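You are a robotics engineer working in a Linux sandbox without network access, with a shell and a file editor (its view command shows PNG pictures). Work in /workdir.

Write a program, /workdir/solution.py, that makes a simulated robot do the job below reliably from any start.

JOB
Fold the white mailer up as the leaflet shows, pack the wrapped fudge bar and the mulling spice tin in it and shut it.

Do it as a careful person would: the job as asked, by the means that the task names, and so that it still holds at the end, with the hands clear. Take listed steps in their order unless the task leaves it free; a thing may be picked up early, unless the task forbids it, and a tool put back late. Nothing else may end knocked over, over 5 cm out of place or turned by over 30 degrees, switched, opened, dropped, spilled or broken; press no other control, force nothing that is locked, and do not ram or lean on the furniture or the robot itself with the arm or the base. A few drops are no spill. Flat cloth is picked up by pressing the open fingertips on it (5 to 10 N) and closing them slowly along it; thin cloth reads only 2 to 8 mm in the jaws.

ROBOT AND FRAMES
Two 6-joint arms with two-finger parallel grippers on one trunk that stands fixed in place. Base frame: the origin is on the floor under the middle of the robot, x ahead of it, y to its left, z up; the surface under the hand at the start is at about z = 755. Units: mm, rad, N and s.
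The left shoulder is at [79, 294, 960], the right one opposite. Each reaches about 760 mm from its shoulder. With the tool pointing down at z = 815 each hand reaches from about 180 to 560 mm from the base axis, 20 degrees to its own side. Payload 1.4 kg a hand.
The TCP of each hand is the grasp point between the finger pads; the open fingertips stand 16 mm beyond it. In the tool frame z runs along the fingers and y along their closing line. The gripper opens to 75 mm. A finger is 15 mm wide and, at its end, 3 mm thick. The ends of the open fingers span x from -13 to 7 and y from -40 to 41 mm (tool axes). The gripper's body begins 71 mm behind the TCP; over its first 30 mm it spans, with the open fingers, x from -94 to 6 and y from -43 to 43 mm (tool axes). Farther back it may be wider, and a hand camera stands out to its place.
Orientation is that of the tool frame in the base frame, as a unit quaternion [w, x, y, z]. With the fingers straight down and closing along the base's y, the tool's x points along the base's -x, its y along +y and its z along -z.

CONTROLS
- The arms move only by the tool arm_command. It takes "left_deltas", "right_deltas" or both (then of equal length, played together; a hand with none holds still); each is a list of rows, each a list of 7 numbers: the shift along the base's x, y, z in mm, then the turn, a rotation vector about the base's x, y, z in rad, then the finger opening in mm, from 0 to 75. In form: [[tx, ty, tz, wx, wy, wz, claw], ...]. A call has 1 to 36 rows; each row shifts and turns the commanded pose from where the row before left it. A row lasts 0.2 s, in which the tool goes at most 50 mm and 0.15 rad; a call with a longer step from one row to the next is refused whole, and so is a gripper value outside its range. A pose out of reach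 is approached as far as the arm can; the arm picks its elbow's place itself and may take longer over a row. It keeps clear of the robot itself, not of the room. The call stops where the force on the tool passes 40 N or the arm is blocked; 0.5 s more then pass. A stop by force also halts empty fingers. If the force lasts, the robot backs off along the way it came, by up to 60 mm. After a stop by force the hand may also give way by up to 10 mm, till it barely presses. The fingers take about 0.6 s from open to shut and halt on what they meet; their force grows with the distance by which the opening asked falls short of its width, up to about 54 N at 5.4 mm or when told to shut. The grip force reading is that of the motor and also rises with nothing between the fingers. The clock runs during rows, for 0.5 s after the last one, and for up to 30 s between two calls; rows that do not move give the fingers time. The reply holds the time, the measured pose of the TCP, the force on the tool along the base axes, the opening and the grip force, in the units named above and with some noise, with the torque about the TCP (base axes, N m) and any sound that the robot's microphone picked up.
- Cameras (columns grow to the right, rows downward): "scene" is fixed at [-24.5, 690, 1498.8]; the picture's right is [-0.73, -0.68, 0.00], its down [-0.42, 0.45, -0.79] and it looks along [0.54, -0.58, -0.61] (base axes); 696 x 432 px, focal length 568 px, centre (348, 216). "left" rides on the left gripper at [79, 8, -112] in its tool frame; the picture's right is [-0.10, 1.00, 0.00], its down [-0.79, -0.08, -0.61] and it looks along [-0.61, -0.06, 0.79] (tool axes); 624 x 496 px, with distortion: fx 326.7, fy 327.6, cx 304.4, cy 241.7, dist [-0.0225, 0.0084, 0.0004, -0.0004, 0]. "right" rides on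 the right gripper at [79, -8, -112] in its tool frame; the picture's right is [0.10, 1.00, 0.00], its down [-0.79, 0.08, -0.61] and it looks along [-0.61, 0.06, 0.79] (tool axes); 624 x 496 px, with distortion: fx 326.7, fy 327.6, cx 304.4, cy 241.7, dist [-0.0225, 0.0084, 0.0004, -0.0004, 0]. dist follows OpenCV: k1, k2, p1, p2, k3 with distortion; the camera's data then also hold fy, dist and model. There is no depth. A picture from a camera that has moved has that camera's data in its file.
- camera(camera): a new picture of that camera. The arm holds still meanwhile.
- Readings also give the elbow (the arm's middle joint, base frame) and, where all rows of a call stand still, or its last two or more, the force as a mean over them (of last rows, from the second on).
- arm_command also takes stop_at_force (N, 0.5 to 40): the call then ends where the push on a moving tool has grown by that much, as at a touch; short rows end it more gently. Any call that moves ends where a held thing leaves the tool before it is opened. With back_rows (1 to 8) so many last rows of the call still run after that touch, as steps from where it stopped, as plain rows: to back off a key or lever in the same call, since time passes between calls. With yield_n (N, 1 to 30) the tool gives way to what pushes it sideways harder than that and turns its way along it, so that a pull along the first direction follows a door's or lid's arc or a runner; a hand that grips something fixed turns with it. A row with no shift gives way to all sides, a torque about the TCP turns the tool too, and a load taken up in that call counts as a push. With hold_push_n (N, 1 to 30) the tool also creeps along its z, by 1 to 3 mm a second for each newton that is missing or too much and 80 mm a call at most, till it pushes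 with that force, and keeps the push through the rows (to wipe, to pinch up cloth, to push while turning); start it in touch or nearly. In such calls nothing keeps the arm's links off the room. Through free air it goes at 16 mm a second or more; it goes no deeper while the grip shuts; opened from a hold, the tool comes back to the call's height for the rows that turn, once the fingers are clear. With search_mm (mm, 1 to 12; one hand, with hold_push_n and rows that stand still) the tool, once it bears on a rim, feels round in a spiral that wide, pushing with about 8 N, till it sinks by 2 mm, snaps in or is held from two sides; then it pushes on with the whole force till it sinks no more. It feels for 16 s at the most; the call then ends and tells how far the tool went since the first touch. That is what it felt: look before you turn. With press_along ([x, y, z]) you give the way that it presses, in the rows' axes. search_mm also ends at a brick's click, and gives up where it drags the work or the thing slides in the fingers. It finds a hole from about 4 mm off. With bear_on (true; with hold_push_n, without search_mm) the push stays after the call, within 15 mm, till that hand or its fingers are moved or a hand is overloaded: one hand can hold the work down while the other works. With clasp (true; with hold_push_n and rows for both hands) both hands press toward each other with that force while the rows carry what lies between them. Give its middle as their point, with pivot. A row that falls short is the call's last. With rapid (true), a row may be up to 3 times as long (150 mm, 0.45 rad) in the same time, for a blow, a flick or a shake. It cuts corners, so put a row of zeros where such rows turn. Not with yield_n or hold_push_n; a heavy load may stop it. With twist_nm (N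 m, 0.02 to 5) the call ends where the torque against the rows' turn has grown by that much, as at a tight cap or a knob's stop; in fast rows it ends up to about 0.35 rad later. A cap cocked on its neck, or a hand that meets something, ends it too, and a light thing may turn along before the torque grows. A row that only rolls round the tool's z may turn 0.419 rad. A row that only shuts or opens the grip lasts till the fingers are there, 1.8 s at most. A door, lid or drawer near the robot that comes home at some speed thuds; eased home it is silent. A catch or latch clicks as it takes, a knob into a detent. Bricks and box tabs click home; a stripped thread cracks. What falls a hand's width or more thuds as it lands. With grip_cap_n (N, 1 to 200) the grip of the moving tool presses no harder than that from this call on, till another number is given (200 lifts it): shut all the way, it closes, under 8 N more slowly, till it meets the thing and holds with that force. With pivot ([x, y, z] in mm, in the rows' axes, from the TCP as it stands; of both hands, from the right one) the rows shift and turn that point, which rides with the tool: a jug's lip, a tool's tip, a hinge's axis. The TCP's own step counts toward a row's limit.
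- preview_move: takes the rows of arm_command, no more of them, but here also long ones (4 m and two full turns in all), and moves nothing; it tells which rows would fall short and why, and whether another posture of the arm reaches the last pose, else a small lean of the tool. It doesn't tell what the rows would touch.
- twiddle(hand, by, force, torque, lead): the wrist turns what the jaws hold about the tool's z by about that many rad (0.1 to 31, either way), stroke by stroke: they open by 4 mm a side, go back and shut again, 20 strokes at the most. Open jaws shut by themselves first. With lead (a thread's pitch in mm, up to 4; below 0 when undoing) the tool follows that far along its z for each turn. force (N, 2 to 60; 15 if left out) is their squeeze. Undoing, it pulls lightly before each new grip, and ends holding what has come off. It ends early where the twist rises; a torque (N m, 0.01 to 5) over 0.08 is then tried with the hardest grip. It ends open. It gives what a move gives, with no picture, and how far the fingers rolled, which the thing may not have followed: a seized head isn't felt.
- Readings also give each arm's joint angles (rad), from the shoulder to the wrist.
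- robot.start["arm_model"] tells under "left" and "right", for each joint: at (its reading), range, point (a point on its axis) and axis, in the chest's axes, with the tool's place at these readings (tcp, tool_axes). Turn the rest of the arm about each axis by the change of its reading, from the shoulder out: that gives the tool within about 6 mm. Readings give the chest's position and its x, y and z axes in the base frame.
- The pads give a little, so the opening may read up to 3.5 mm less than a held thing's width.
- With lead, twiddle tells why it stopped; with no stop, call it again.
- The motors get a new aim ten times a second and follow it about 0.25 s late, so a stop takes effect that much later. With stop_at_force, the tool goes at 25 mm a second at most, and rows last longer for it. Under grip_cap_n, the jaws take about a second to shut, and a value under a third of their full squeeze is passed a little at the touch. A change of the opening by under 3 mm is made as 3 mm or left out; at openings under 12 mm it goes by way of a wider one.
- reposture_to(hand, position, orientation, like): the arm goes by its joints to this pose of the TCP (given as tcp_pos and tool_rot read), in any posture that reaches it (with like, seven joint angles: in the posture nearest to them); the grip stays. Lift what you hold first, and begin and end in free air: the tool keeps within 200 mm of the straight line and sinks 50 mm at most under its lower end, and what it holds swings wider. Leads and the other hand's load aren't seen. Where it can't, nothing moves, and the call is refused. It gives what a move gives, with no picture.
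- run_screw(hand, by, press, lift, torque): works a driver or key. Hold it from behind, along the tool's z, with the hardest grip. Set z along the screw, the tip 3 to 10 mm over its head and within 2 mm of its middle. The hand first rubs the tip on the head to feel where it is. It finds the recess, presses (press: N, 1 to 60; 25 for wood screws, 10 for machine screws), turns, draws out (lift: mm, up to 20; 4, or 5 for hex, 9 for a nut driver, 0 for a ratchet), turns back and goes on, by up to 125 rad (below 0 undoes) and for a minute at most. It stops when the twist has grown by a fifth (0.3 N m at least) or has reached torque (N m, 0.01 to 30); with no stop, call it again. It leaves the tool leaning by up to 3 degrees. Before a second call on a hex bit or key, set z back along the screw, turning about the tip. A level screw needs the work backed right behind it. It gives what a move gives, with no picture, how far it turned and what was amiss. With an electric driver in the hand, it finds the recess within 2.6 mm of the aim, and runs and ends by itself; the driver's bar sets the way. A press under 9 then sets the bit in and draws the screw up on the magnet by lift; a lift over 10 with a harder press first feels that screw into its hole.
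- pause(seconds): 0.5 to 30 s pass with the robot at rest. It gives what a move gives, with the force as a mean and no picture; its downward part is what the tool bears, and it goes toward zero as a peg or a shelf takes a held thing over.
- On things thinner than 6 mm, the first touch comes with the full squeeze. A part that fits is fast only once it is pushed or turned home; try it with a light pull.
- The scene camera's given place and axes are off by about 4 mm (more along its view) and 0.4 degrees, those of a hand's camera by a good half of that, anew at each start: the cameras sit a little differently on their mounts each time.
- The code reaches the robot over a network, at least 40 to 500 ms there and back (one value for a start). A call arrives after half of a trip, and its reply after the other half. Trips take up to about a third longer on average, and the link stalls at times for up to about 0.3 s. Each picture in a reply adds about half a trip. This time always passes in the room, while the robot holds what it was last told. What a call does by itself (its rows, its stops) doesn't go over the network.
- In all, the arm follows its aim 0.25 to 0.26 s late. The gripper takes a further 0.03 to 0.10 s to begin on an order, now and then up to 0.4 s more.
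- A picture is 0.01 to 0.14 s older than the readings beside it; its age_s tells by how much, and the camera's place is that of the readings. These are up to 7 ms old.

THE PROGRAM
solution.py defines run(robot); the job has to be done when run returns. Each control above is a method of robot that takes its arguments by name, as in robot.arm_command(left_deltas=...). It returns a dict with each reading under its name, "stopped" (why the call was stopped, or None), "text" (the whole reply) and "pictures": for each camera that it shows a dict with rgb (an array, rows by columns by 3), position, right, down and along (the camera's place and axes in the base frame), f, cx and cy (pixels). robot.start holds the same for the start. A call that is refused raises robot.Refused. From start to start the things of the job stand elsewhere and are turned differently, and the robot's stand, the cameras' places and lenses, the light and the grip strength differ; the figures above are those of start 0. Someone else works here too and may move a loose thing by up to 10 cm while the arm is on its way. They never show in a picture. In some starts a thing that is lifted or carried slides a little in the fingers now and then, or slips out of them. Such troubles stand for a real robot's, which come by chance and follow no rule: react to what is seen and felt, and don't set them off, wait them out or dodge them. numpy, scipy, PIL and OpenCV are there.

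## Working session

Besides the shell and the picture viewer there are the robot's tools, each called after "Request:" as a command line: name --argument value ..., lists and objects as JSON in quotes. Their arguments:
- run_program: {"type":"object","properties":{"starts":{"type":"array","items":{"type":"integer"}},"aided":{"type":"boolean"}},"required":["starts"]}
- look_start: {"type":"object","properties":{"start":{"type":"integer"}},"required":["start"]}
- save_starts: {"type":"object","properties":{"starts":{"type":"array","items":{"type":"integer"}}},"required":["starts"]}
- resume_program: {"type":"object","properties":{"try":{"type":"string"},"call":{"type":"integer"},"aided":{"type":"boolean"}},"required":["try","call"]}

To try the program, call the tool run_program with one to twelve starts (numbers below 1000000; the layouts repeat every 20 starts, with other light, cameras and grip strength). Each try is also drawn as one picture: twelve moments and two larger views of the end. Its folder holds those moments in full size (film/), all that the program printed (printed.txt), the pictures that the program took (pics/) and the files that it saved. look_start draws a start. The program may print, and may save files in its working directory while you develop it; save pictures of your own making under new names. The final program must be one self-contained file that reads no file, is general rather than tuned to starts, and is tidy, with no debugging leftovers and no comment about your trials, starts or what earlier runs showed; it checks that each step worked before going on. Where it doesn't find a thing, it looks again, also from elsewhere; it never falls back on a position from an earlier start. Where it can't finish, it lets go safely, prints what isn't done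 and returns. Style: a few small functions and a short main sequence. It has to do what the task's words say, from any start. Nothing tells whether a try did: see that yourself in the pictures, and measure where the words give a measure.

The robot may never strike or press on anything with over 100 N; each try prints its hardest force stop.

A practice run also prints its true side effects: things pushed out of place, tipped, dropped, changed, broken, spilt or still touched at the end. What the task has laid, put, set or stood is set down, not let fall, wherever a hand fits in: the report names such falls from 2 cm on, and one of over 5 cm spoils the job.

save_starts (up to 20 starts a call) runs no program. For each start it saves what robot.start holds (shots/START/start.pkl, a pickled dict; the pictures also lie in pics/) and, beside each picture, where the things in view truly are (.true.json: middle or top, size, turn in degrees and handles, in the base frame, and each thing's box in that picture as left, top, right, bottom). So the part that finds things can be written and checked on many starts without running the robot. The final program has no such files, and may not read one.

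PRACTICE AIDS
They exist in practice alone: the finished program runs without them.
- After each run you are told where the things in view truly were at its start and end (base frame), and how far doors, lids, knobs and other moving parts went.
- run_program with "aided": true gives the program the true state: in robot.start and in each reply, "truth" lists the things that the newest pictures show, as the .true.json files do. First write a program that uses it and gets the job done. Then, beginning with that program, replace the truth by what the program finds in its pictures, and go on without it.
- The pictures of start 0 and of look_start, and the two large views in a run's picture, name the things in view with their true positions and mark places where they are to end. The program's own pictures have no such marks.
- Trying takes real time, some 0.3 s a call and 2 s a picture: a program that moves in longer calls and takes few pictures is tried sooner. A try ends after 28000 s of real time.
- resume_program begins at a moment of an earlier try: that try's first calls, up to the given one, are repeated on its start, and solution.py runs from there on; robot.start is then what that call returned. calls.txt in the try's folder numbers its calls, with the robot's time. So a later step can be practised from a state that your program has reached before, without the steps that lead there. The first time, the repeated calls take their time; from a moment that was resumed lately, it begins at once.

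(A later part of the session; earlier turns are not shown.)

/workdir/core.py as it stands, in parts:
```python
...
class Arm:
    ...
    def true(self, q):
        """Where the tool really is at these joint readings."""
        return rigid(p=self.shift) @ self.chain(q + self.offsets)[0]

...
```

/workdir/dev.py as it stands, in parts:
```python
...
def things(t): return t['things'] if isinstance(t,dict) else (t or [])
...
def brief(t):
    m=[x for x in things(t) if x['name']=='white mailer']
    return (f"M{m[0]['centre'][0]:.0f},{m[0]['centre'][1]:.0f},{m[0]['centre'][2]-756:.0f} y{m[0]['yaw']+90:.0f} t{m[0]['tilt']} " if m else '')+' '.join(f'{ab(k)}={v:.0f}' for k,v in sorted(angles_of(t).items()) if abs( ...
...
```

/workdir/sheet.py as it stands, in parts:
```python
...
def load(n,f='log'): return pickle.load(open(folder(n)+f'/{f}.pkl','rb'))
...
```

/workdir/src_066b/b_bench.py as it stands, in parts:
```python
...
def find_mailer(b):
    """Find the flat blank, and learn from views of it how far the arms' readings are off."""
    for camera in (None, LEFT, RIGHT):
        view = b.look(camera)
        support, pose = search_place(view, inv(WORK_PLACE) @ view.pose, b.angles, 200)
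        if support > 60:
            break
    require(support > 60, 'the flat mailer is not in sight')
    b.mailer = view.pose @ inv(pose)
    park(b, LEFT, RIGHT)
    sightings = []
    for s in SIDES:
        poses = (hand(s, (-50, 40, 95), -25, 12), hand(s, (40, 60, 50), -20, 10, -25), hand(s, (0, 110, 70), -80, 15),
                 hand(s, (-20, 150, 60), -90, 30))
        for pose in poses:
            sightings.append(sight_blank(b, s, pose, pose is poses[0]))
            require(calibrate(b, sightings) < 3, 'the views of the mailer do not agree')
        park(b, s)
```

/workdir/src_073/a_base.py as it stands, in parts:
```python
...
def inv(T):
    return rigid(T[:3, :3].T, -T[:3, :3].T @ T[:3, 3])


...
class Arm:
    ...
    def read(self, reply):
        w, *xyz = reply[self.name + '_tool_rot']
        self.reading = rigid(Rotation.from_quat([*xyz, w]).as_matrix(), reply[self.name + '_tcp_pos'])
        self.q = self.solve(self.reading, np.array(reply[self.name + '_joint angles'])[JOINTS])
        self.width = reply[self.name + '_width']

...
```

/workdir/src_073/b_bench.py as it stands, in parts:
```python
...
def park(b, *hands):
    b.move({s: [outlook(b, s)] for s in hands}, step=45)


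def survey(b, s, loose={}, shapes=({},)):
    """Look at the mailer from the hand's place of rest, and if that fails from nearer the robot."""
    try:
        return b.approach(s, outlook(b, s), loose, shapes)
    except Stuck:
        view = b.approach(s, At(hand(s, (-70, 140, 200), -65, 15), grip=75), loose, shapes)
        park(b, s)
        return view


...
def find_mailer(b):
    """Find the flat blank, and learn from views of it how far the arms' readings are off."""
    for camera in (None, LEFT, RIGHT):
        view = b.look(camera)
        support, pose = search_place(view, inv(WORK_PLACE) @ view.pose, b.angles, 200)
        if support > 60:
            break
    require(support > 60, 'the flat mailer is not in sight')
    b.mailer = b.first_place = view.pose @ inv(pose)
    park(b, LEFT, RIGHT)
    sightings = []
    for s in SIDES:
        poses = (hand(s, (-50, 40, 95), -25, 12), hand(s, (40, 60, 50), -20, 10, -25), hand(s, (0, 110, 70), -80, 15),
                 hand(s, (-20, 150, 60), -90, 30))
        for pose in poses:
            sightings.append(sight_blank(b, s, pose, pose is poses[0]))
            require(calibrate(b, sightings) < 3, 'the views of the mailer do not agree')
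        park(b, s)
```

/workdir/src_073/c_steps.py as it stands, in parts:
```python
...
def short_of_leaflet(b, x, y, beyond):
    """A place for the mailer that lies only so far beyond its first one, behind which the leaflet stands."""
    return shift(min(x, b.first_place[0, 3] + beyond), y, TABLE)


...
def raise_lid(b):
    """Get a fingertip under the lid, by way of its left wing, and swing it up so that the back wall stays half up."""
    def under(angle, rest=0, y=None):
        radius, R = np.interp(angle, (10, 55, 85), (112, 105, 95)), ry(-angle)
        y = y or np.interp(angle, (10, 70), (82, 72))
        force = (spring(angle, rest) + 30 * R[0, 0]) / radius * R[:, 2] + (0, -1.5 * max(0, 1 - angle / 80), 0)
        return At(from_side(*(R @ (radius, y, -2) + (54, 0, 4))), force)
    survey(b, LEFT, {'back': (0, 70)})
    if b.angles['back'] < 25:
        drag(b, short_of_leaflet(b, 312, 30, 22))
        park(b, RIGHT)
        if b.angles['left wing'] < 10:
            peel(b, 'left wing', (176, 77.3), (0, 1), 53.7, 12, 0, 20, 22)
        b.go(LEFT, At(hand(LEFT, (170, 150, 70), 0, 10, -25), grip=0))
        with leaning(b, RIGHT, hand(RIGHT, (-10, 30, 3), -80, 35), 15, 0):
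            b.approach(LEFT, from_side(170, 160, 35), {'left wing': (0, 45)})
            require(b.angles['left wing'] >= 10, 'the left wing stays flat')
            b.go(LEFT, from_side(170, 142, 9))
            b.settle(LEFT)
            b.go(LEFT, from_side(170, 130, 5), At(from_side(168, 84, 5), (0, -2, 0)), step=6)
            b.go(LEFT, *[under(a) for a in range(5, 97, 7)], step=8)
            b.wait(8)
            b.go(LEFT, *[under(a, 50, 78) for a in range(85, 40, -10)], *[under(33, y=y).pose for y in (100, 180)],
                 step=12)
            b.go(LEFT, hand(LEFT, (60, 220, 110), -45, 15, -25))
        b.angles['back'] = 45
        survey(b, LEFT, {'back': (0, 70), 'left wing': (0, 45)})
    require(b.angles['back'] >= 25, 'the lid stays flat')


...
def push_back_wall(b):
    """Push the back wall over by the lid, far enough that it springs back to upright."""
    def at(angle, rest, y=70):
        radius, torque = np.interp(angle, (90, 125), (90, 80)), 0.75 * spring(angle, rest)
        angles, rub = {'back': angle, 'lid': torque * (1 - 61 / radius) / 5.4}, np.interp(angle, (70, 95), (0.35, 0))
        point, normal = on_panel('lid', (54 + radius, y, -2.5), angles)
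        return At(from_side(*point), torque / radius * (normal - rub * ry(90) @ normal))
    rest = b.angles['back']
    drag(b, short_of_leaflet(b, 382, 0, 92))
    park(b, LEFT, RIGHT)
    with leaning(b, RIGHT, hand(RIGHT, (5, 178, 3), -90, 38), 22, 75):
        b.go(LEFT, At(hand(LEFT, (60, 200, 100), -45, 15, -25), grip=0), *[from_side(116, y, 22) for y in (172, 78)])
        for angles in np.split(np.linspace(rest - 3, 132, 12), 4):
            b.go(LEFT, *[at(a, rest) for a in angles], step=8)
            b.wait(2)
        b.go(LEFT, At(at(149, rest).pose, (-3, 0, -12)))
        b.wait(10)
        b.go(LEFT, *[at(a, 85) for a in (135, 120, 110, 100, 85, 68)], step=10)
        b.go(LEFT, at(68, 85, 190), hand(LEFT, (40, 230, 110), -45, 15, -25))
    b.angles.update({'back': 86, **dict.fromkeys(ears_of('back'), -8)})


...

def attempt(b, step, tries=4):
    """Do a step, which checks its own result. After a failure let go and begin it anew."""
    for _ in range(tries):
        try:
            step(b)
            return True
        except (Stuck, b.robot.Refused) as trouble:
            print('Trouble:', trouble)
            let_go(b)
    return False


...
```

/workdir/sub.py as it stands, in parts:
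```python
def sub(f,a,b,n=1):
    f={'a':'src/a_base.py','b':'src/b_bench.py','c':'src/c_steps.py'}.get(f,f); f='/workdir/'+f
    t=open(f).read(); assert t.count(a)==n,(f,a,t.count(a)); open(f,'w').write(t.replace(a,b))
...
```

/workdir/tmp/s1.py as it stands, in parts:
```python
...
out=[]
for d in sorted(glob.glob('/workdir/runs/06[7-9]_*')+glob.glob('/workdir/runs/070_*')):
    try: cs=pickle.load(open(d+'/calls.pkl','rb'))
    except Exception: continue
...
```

View /workdir/tmp/a.png

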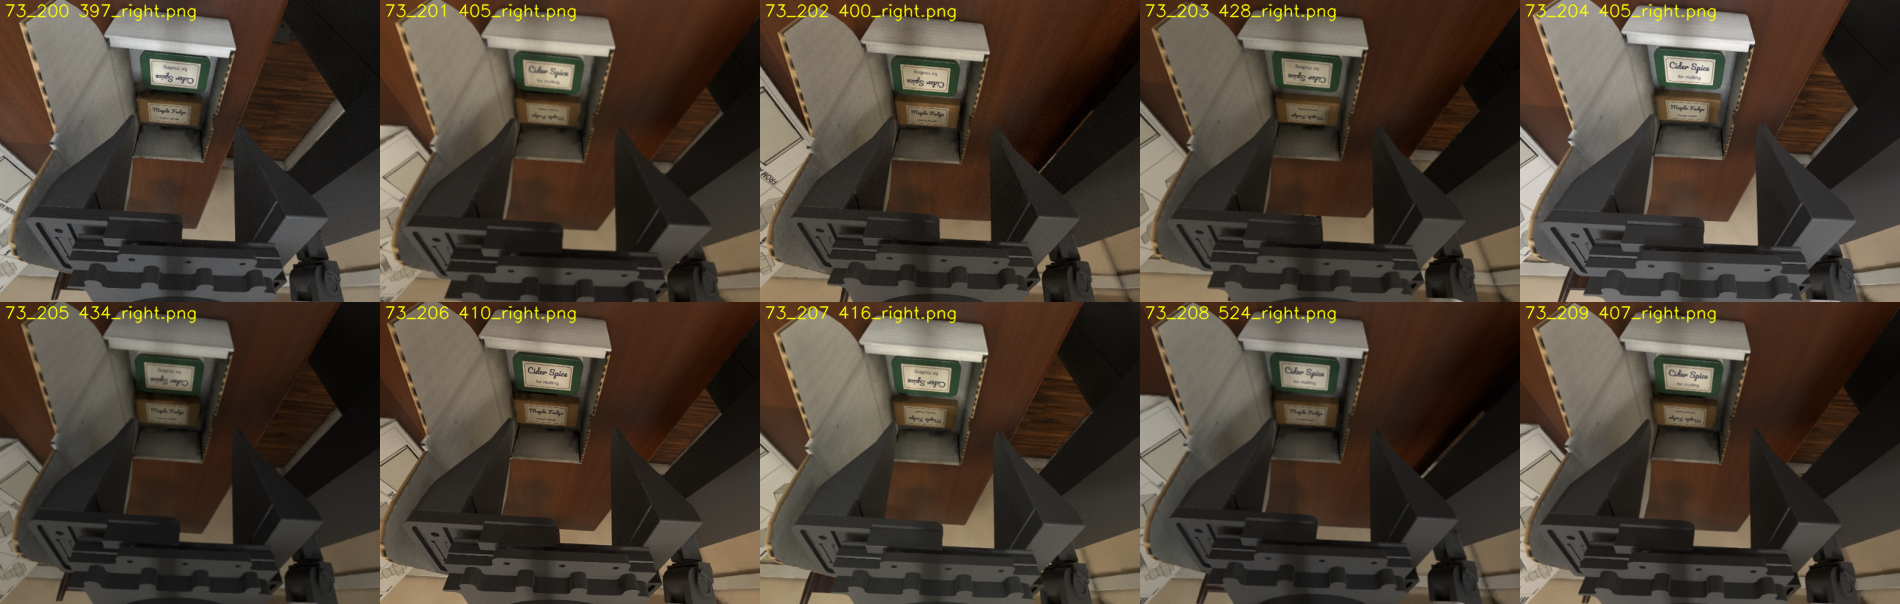

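View /workdir/tmp/b.png

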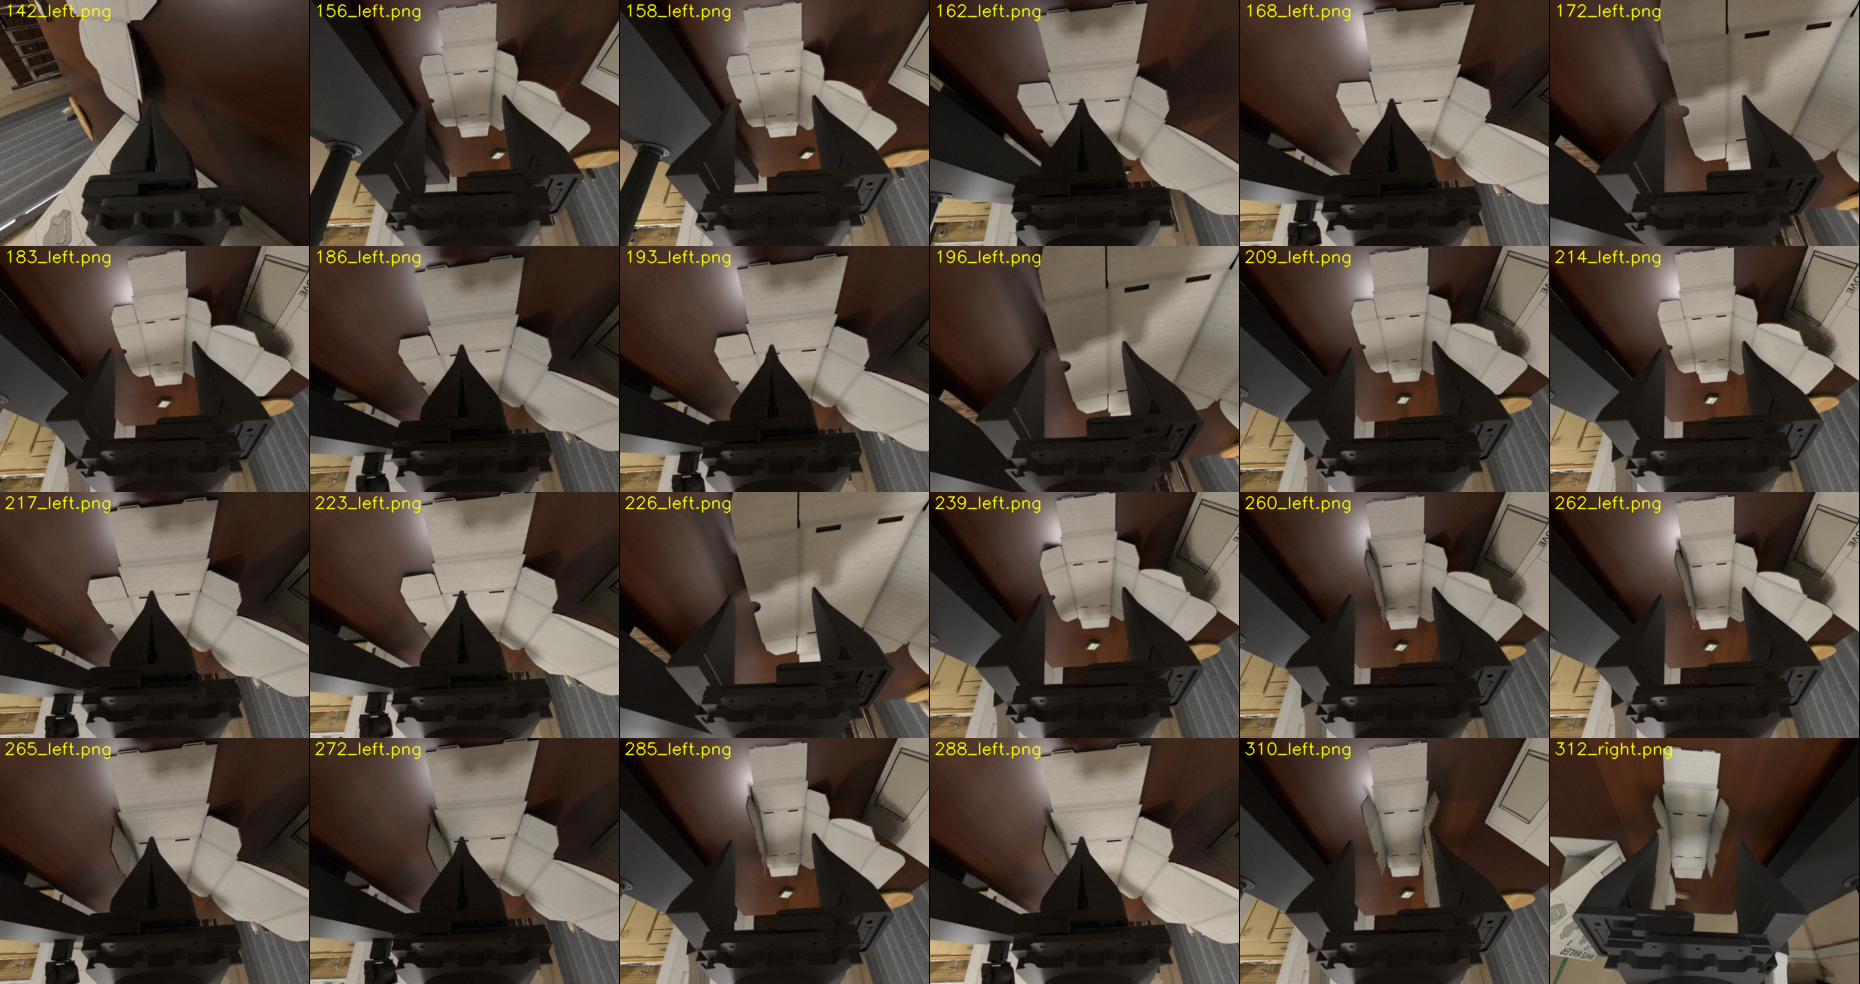

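```bash
cd /workdir; sed -n '262,290p' runs/073_start208/calls.txt | tr '\n' ';'; echo; cat clr.py; python3 clr.py "" 8 2>&1 | tail -20; ls shots | tr '\n' ' '
```

```text
262 521.7 s arm_command;263 524.8 s arm_command;264 526.4 s arm_command;265 529.1 s arm_command;266 529.5 s camera;267 532.2 s arm_command;268 532.6 s camera;269 537.1 s arm_command;270 538.8 s arm_command;271 540.2 s arm_command;272 541.3 s arm_command;273 542.3 s arm_command;274 543.8 s arm_command;275 544.9 s arm_command;276 545.2 s camera;277 548.4 s arm_command;278 552.2 s arm_command;279 554.3 s arm_command;280 558.1 s pause;281 560.8 s arm_command;282 562.5 s arm_command;283 562.9 s camera;284 566.9 s arm_command;285 568.0 s arm_command;286 569.0 s arm_command;287 571.7 s arm_command;288 573.6 s arm_command;289 575.4 s arm_command;290 584.3 s pause;
"""Clearances of whole arms in the dry run (development only)."""
import sys; sys.path.insert(0,'/workdir')
import numpy as np, sol, fake
from sol import *
from scipy.spatial import ConvexHull
def tube(a,b,r):
    z=unit(b-a); x=unit(np.cross(z,(.3,.5,.8))); y=np.cross(z,x)
    return np.array([p+r*(x*np.cos(t)+y*np.sin(t)) for t in np.arange(10)*np.pi/5 for p in(a,b)])
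def box(c,s): return np.array([(x,y,z) for x in(-1,1) for y in(-1,1) for z in(-1,1)])*np.array(s)/2+c
def parts(arm,q,w):
    T,P,A=arm.chain(q); d={}
    for s in(1,-1):
        d[f'tip{s:+d}']=FINGER_PARTS[0]*(1,s,1)+(0,s*w/2,0); d[f'fin{s:+d}']=FINGER_PARTS[1]*(1,s,1)+(0,s*w/2,0)
    d['body']=box((-44,0,-86),(100,86,30)); d['motor']=tube(vec(-44,0,-100),vec(-44,0,-200),34)
    d['cam']=apply(arm.mount,box((8,0,-10),(46,46,28))); d['bracket']=box((30,0,-125),(90,30,20))
    d={k:apply(T,v) for k,v in d.items()}
    c=apply(T,(-44,0,-166)); out=unit(P[4]-c)
    d['J5']=tube(c+30*out,c+98*out,31); d['J4']=np.vstack([tube(P[3]-38*A[3],P[3]+38*A[3],33),tube(c+40*out,c+60*out,31)])
    d['fore']=tube(P[2],P[3],35)
    return d
def fill(outline,sp=5):
    o=np.array(outline,float); g=np.stack(np.meshgrid(*[np.arange(a,b,sp) for a,b in zip(o.min(0),o.max(0))]),-1).reshape(-1,2)
    e=edges_around(outline+outline[:1],3)[:,0,:2]; P=np.vstack([g[inside(outline,g)],e,o]); return np.c_[P,np.full(len(P),1.5)]
CLOUD={n:fill(p[3]) for n,p in PANELS.items()}
def eq(h): return ConvexHull(h).equations
def dist(e,P): return (P@e[:,:3].T+e[:,3]).max(1).min()
def surf(h):
    w=np.array([(a,b,4-a-b) for a in range(5) for b in range(5-a)])/4
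    return np.einsum('kj,sjd->skd',w,h[ConvexHull(h).simplices]).reshape(-1,3)
def stand(M):
    x,y=M[:2]; return np.array([(x+318+a,y+220+b,TABLE+z) for a,z in((0,0),(136,265),(193,0)) for b in(-210,210)])
def check(b,rec,A,M,ss,home,lim=6,only=None):
    out={}; E=eq(stand(home)); plate=eq(box((-40,0,TABLE+80),(400,890,46))); pp=panel_poses(A)
    cl={n:apply(M@pp[n],CLOUD[n]) for n in PANELS}; cl={n:P for n,P in cl.items() if P[:,2].max()>TABLE+4}
    def note(k,d,l):
        if d<l and (not only or any(o in k for o in only)): out[k]=min(out.get(k,999),round(d))
    for r in rec[::2]+rec[-1:]:
        ps={s:parts(b.arms[s],r[s][3],r[s][1]) for s in SIDES}
        for s in ss:
            for k,h in ps[s].items():
                H='LR'[s<0]+' '+k; note(H+'/stand',dist(E,h),25); note(H+'/robot',dist(plate,h),15)
                if k[:3]=='tip': continue
                note(H+'/table',h[:,2].min()-TABLE,lim); e=eq(h)
                for n,P in cl.items(): note(f'{H}/{n}',dist(e,P)-1.5,lim)
                for j,g in ps[-s].items():
                    if np.linalg.norm(g.mean(0)-h.mean(0))<200: note(f'{H}/other {j}',dist(e,surf(g)),20)
    return out
if __name__=='__main__':
    only=sys.argv[1].split()
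    for n in map(int,sys.argv[2:]):
        b=fake.dry(n); print('start',n); seen={}
        for w,ss,rec,A,M in b.log:
            for k,d in check(b,rec,A,M,ss,b.home,only=only).items(): seen.setdefault(w,{}); seen[w][k]=min(d,seen[w].get(k,999))
        for w,o in seen.items(): print('  ',w,'; '.join(f'{k} {d}' for k,d in o.items()))
   seat_tabs:1162 L fin+1/left front ear 5; L fin+1/left inner -2; L fin-1/left front ear 5; L fin-1/left inner -4; R fin+1/right front ear 5; R fin+1/right inner -4; R fin-1/right front ear 5; R fin-1/right inner -2
   seat_tabs:1163 L fin+1/left front ear 2; L fin+1/left inner -5; L fin-1/left front ear 3; L fin-1/left inner -8; R fin+1/right front ear 3; R fin+1/right inner -7; R fin-1/right front ear 2; R fin-1/right inner -7
   seat_tabs:1169 L fin+1/left inner -5; L fin-1/left inner -5; R fin+1/right inner -5; R fin-1/right inner -6
   carry_in:1359 L J5/other body 18
   set_down:1324 L fin+1/left front ear 4; L fin+1/left top 1; L fin+1/left inner 1; R fin-1/right front ear 3; R fin-1/right outer 5; R fin-1/right top 0; R fin-1/right inner 0
   set_down:1325 L fin+1/left top 4; L fin+1/left inner 4; R fin-1/right top 2; R fin-1/right inner 3
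   bend_flap:1392 L fin-1/flap 2
   bend_flap:1395 L fin+1/flap 2; L fin-1/flap 2; R fin+1/lid 0; R fin+1/right wing 0; R fin-1/lid 0; R fin-1/right wing -1; R body/right wing 5
   bend_flap:1397 R fin+1/lid 0; R fin+1/right wing 0; R fin-1/lid 0; R fin-1/right wing -1; R body/right wing 5
   fold_wing:1428 L fin-1/left wing 4; R fin+1/right wing 4
   fold_wing:1430 L fin-1/left wing -3; L fin+1/left wing 2; R fin+1/right wing -3; R fin-1/right wing 2
   fold_wing:1432 L fin+1/left wing -3; L fin+1/lid 0; L body/left wing -10; L fin+1/flap 1; L fin-1/flap 2; R fin-1/right wing -3; R fin-1/lid 0; R body/right wing -10; R fin+1/flap 2; R fin-1/flap 1
   fold_wing:1434 L fin+1/lid 2; L fin+1/left wing 2; L body/left wing -4; R fin-1/lid 2; R fin-1/right wing 2; R body/right wing -4
   bend_lid:1470 L fin-1/lid 5; L fin-1/flap 5
   bend_lid:1473 L fin+1/lid 5; L fin+1/flap -10; L fin-1/lid 5; L fin-1/flap -7
   bend_lid:1475 L fin+1/flap -9; L fin-1/flap -5
   tuck_flap:1486 L fin+1/lid 1
   tuck_flap:1490 L fin+1/lid -6; L fin-1/flap -6; L fin+1/flap -9
   press_lid:1497 L fin+1/flap -12; L fin+1/lid -12; L body/lid -8; L body/flap -8
   press_lid:1499 L fin+1/lid -11; L fin+1/flap -9; L body/lid -8; L body/flap -8
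0 1 10 11 12 13 14 15 16 17 18 19 2 3 4 5 6 7 8 9 
```

```bash
cd /workdir; python3 - <<'EOF'
import glob
L=[l.split() for l in open('runs/073_start208/calls.txt') if l[0].isdigit()]
cams=[l for l in L if l[-1]=='camera']
ps=sorted(glob.glob('runs/073_start208/pics/*.png'))[3:]
print(len(cams),len(ps))
for c,p in zip(cams,ps):
    if 220<int(c[0])<330: print(c,p[-14:])
print(';'.join(f'{l[0]} {l[1]} {l[-1][:3]}' for l in L if 262<=int(l[0])<=300))
EOF
python3 clr.py "stand" 8 2>&1 | head -20; python3 -c "
import json
for t in json.load(open('shots/8/pics/000_scene.true.json'))['things'] if isinstance(json.load(open('shots/8/pics/000_scene.true.json')),dict) else json.load(open('shots/8/pics/000_scene.true.json')):
    if 'mailer' not in t['name']: print(t)"
```

```text
91 91
['222', '425.6', 's', 'camera'] s/262_left.png
['225', '429.5', 's', 'camera'] s/265_left.png
['231', '437.8', 's', 'camera'] s/272_left.png
['243', '464.6', 's', 'camera'] s/285_left.png
['246', '468.6', 's', 'camera'] s/288_left.png
['266', '529.5', 's', 'camera'] s/310_left.png
['268', '532.6', 's', 'camera'] /312_right.png
['276', '545.2', 's', 'camera'] s/321_left.png
['283', '562.9', 's', 'camera'] s/328_left.png
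['294', '590.4', 's', 'camera'] s/340_left.png
['298', '598.1', 's', 'camera'] s/344_left.png
['306', '609.6', 's', 'camera'] /353_right.png
['316', '637.1', 's', 'camera'] /364_right.png
['320', '645.2', 's', 'camera'] /368_right.png
['325', '655.0', 's', 'camera'] s/373_left.png
262 521.7 arm;263 524.8 arm;264 526.4 arm;265 529.1 arm;266 529.5 cam;267 532.2 arm;268 532.6 cam;269 537.1 arm;270 538.8 arm;271 540.2 arm;272 541.3 arm;273 542.3 arm;274 543.8 arm;275 544.9 arm;276 545.2 cam;277 548.4 arm;278 552.2 arm;279 554.3 arm;280 558.1 pau;281 560.8 arm;282 562.5 arm;283 562.9 cam;284 566.9 arm;285 568.0 arm;286 569.0 arm;287 571.7 arm;288 573.6 arm;289 575.4 arm;290 584.3 pau;291 586.5 arm;292 588.0 arm;293 590.1 arm;294 590.4 cam;295 594.8 arm;296 596.7 arm;297 597.7 arm;298 598.1 cam;299 601.7 arm;300 603.4 arm
start 8
   raise_lid:960 L J5/stand 21
   raise_lid:962 L J5/stand 20
   push_back_wall:1025 L J5/stand 13
   push_back_wall:1027 L J5/stand 22
{'name': 'wrapped fudge bar', 'centre': [434.0, 368.0, 764.0], 'size': [92.0, 46.0, 18.0], 'yaw': 168.0, 'tilt': 0, 'foot_top_z': [755.0, 773.0], 'box': [262, 307, 329, 366]}
{'name': 'mulling spice tin', 'centre': [404.0, -239.0, 764.0], 'size': [81.0, 49.0, 18.0], 'yaw': -93.0, 'tilt': 0, 'foot_top_z': [755.0, 773.0], 'box': [451, 86, 469, 100]}
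```

```bash
cd /workdir; cat > tmp/l1.py <<'EOF'
import sys,glob; sys.path.insert(0,'/workdir')
import numpy as np,pickle
from dev import *
for d in sorted(glob.glob('/workdir/runs/06[6-9]_*')+glob.glob('/workdir/runs/070_*')):
    try: cs=pickle.load(open(d+'/calls.pkl','rb'))
    except Exception: continue
    seq=[];m0=None
    for c in cs:
        for t in things(c['reply'].get('truth') or []):
            if t['name']=='white mailer' and m0 is None: m0=np.array(t['centre'][:2])
            if t['name']=='leaflet':
                p=(*t['centre'][:2],t['yaw'])
                if not seq or np.abs(np.subtract(p,seq[-1][0])).max()>=2: seq.append((p,c['n'],c['at'].split(':')[0]))
    if seq: print(d[-12:],m0,' | '.join(f"{p[0]-m0[0]:.0f},{p[1]-m0[1]:.0f},{p[2]:.0f} @{n} {a}" for p,n,a in seq))
EOF
python3 tmp/l1.py
```

```text
066_start120 [425.  80.] 391,258,-89 @407 pick
066_start121 [325.  80.] 406,229,-90 @28 look_on_table
066_start123 [325. -70.] 415,220,-90 @27 look_on_table
066_start128 [275.  30.] 415,220,-90 @36 look_on_table
066_start135 [275.  80.] 385,228,-88 @31 look_on_table | 392,229,-86 @74 raise_lid | 398,229,-87 @159 let_go
066_start138 [275. -70.] 396,233,-88 @31 look_on_table | 403,237,-87 @68 peel
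066_start139 [325.  80.] 393,246,-91 @35 look_on_table
067_start102 [275. -70.] 415,220,-90 @32 look_on_table
067_start105 [375. 130.] 400,223,-91 @321 pick
067_start113 [425.  30.] 380,254,-86 @312 pick
067_start120 [425.  80.] 391,258,-89 @308 pick
067_start134 [425. 130.] 396,223,-92 @320 pick
067_start135 [275.  80.] 385,228,-88 @32 look_on_table | 389,228,-87 @75 raise_lid
067_start138 [275. -70.] 396,233,-88 @32 look_on_table
067_start139 [325.  80.] 393,246,-91 @33 look_on_table
068_start141 [325.  80.] 406,230,-90 @29 look_on_table
068_start143 [325. -70.] 415,220,-90 @30 look_on_table
068_start146 [325.  80.] 415,220,-90 @27 look_on_table
068_start148 [275.  30.] 415,220,-90 @26 look_on_table
068_start151 [275.  80.] 415,220,-90 @30 look_on_table
069_start162 [275. -70.] 415,220,-90 @26 look_on_table
069_start169 [325.  80.] 415,220,-90 @31 look_on_table
069_start175 [275.  80.] 385,228,-88 @29 look_on_table
069_start178 [275. -70.] 396,233,-88 @30 look_on_table | 402,236,-87 @67 peel
070_start162 [275. -70.] 415,220,-90 @27 look_on_table
070_start175 [275.  80.] 385,228,-88 @31 look_on_table
070_start178 [275. -70.] 396,233,-88 @30 look_on_table | 402,236,-87 @67 peel
070_start181 [325.  80.] 406,229,-90 @30 look_on_table
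070_start183 [325. -70.] 415,220,-90 @25 look_on_table
```

```bash
cd /workdir; sed -n 1,60p fake.py | cut -c1-220; for v in "22 92" "12 80" "5 70"; do set -- $v; sed -e "s/short_of_leaflet(b, 312, 30, 22)/short_of_leaflet(b, 312, 30, $1)/; s/short_of_leaflet(b, 382, 0, 92)/short_of_leaflet(b, 382, 0, $2)/" src/c_steps.py > tmp/c.py; cat src/a_base.py src/b_bench.py tmp/c.py > sol.py; echo "== $v"; python3 fake.py r 8 18 2>&1 | cut -c1-300; python3 clr.py "stand robot other" 8 | grep "raise_lid\|peel\|push_back\|leaning\|drag" | cut -c1-200; done; ./build.sh
```

```text
"""Kinematic dry run of sol.py: reach, joint margins, clearances (development only)."""
import sys,pickle,json,inspect; sys.path.insert(0,'/workdir')
import sol
from sol import *
from dev import things
np.set_printoptions(precision=0,suppress=True,linewidth=200)
class R:
    Refused=RuntimeError
    def __init__(s,n): s.start=pickle.load(open(f'/workdir/shots/{n}/start.pkl','rb'))
def where():
    f=[x for x in inspect.stack() if x.filename.endswith('sol.py') and x.function not in('go','move','play','grip','approach','park','survey','steer')]
    return f'{f[0].function}:{f[0].lineno}' if f else '?'
class F(Bench):
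    def play(b,aims,**o):
        w=where(); rec=[]
        for k in range(len(next(iter(aims.values())))):
            for s in aims:
                a=b.arms[s]; a.row(*aims[s][k]); a.q=a.wanted; a.width=max(a.grip,2 if a.grip==0 else 0)
                if w.split(':')[0] in('pick','carry_in','clear_work_place') and a.grip==0 and (o.get('grip_cap_n')==5 or b.held[s]): a.width=47; b.held[s]=True
                if w.startswith('seat') and a.grip==0: a.width=9
                if a.grip>0: b.held[s]=False
            rec.append({s:(b.tips(s),b.arms[s].width,np.degrees(np.minimum(b.arms[s].loaded-b.arms[s].limits[:,0],b.arms[s].limits[:,1]-b.arms[s].loaded)),b.arms[s].q) for s in SIDES})
        b.log.append((w,list(aims),rec,dict(b.angles),b.mailer))
        if w.startswith('seat'): b.clicks=2
        if w.startswith('drag') and o=={} and len(aims)==2: b.dragged=1
    def wait(b,t):
        pass
    def settle(b,s): pass
    def look(b,c): return None
    def sight(b,s,loose,shapes=0):
        if loose=={'lid':(20,92)}: b.angles.update(shapes[0])
        pass
def dry(n,off=None):
    T={}
    for c in('scene','left','right'):
        for t in things(json.load(open(f'/workdir/shots/{n}/pics/000_{c}.true.json'))): T[t['name']]=t
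    b=F(R(n)); b.log=[]; b.held={1:False,-1:False}; b.relaxed=False
    b.mailer=shift(*T['white mailer']['centre'][:2],TABLE)
    pos={it:rigid(rz(T[k]['yaw']),(*T[k]['centre'][:2],TABLE)) if k in T else rigid(rz(90),(580,-200,TABLE)) for it,k in((FUDGE,'wrapped fudge bar'),(TIN,'mulling spice tin'))}
    looks=[]
    def spot(view,item,middle,span,spread=None):
        if spread is not None: return None
        if span==60: looks.append(item); return b.mailer@shift(3,item.side*30,3) if looks.count(item)>1 else None
        return b.last_seen.get(item,pos[item])
    sol.spot=spot; sol.calibrate=lambda *a:0; sol.ear_angle=lambda v,m,a,n:a[n]
    M=b.mailer; b.home=M[:3,3]
    sol.search_place=lambda v,c,a,s:(100,inv(M)); 
    class V: pose=np.eye(4)
    b.look=lambda c:V
    def sb(b,s,pose,first): b.go(s,At(b.within_reach(s,pose),grip=75),step=45)
    sol.sight_blank=sb
    for what,step in STEPS:
        try: step(b)
        except Stuck as e: print(n,'STUCK',what,e,[f'{x.function}:{x.lineno}' for x in inspect.trace() if x.filename.endswith('sol.py')][:2]); let_go(b)
    return b
if __name__=='__main__':
    for n in map(int,sys.argv[2:]):
        b=dry(n); print('start',n,'calls',len(b.log),'rows',sum(len(l[2]) for l in b.log)); seen={}
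        for w,ss,rec,A,M in b.log:
            for s in ss:
== 22 92
start 8 calls 333 rows 2062
  limits
start 18 calls 333 rows 2105
  limits; find_mailer:823R J4:5
   raise_lid:960 L J5/stand 21
   raise_lid:962 L J5/stand 20
   push_back_wall:1025 L J5/stand 13
   push_back_wall:1027 L J5/stand 22
== 12 80
start 8 calls 333 rows 2065
  limits
start 18 calls 333 rows 2109
  limits; find_mailer:823R J4:5
   push_back_wall:1025 L J5/stand 23
== 5 70
start 8 calls 328 rows 2056
  limits
start 18 calls 333 rows 2113
  limits; find_mailer:823R J4:5
```

```bash
cd /workdir; python3 - <<'EOF'
from sub import *
sub('c','short_of_leaflet(b, 312, 30, 22)','short_of_leaflet(b, 312, 30, 8)')
sub('c','short_of_leaflet(b, 382, 0, 92)','short_of_leaflet(b, 382, 0, 72)')
sub('c','def attempt(b, step, tries=4):','def attempt(b, step, tries=6):')
sub('b','b.mailer = b.first_place = view.pose @ inv(pose)','b.mailer = view.pose @ inv(pose)')
sub('b',"""        park(b, s)
""" + "" , """        park(b, s)
""", open('/workdir/src/b_bench.py').read().count("        park(b, s)\n"))
t=open('/workdir/src/b_bench.py').read()
assert t.endswith("        park(b, s)\n")
open('/workdir/src/b_bench.py','w').write(t+"    b.first_place = b.mailer\n")
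EOF
tail -8 src/b_bench.py; ./mk.sh "until=5"; python3 fake.py r 2 8 11 15 18 | cut -c1-200
```

```text
    for s in SIDES:
        poses = (hand(s, (-50, 40, 95), -25, 12), hand(s, (40, 60, 50), -20, 10, -25), hand(s, (0, 110, 70), -80, 15),
                 hand(s, (-20, 150, 60), -90, 30))
        for pose in poses:
            sightings.append(sight_blank(b, s, pose, pose is poses[0]))
            require(calibrate(b, sightings) < 3, 'the views of the mailer do not agree')
        park(b, s)
    b.first_place = b.mailer
start 2 calls 333 rows 2086
  limits; find_mailer:823R J4:4
start 8 calls 328 rows 2055
  limits
start 11 calls 333 rows 2075
  limits
start 15 calls 333 rows 2082
  limits
start 18 calls 333 rows 2112
  limits; find_mailer:823R J4:5
```

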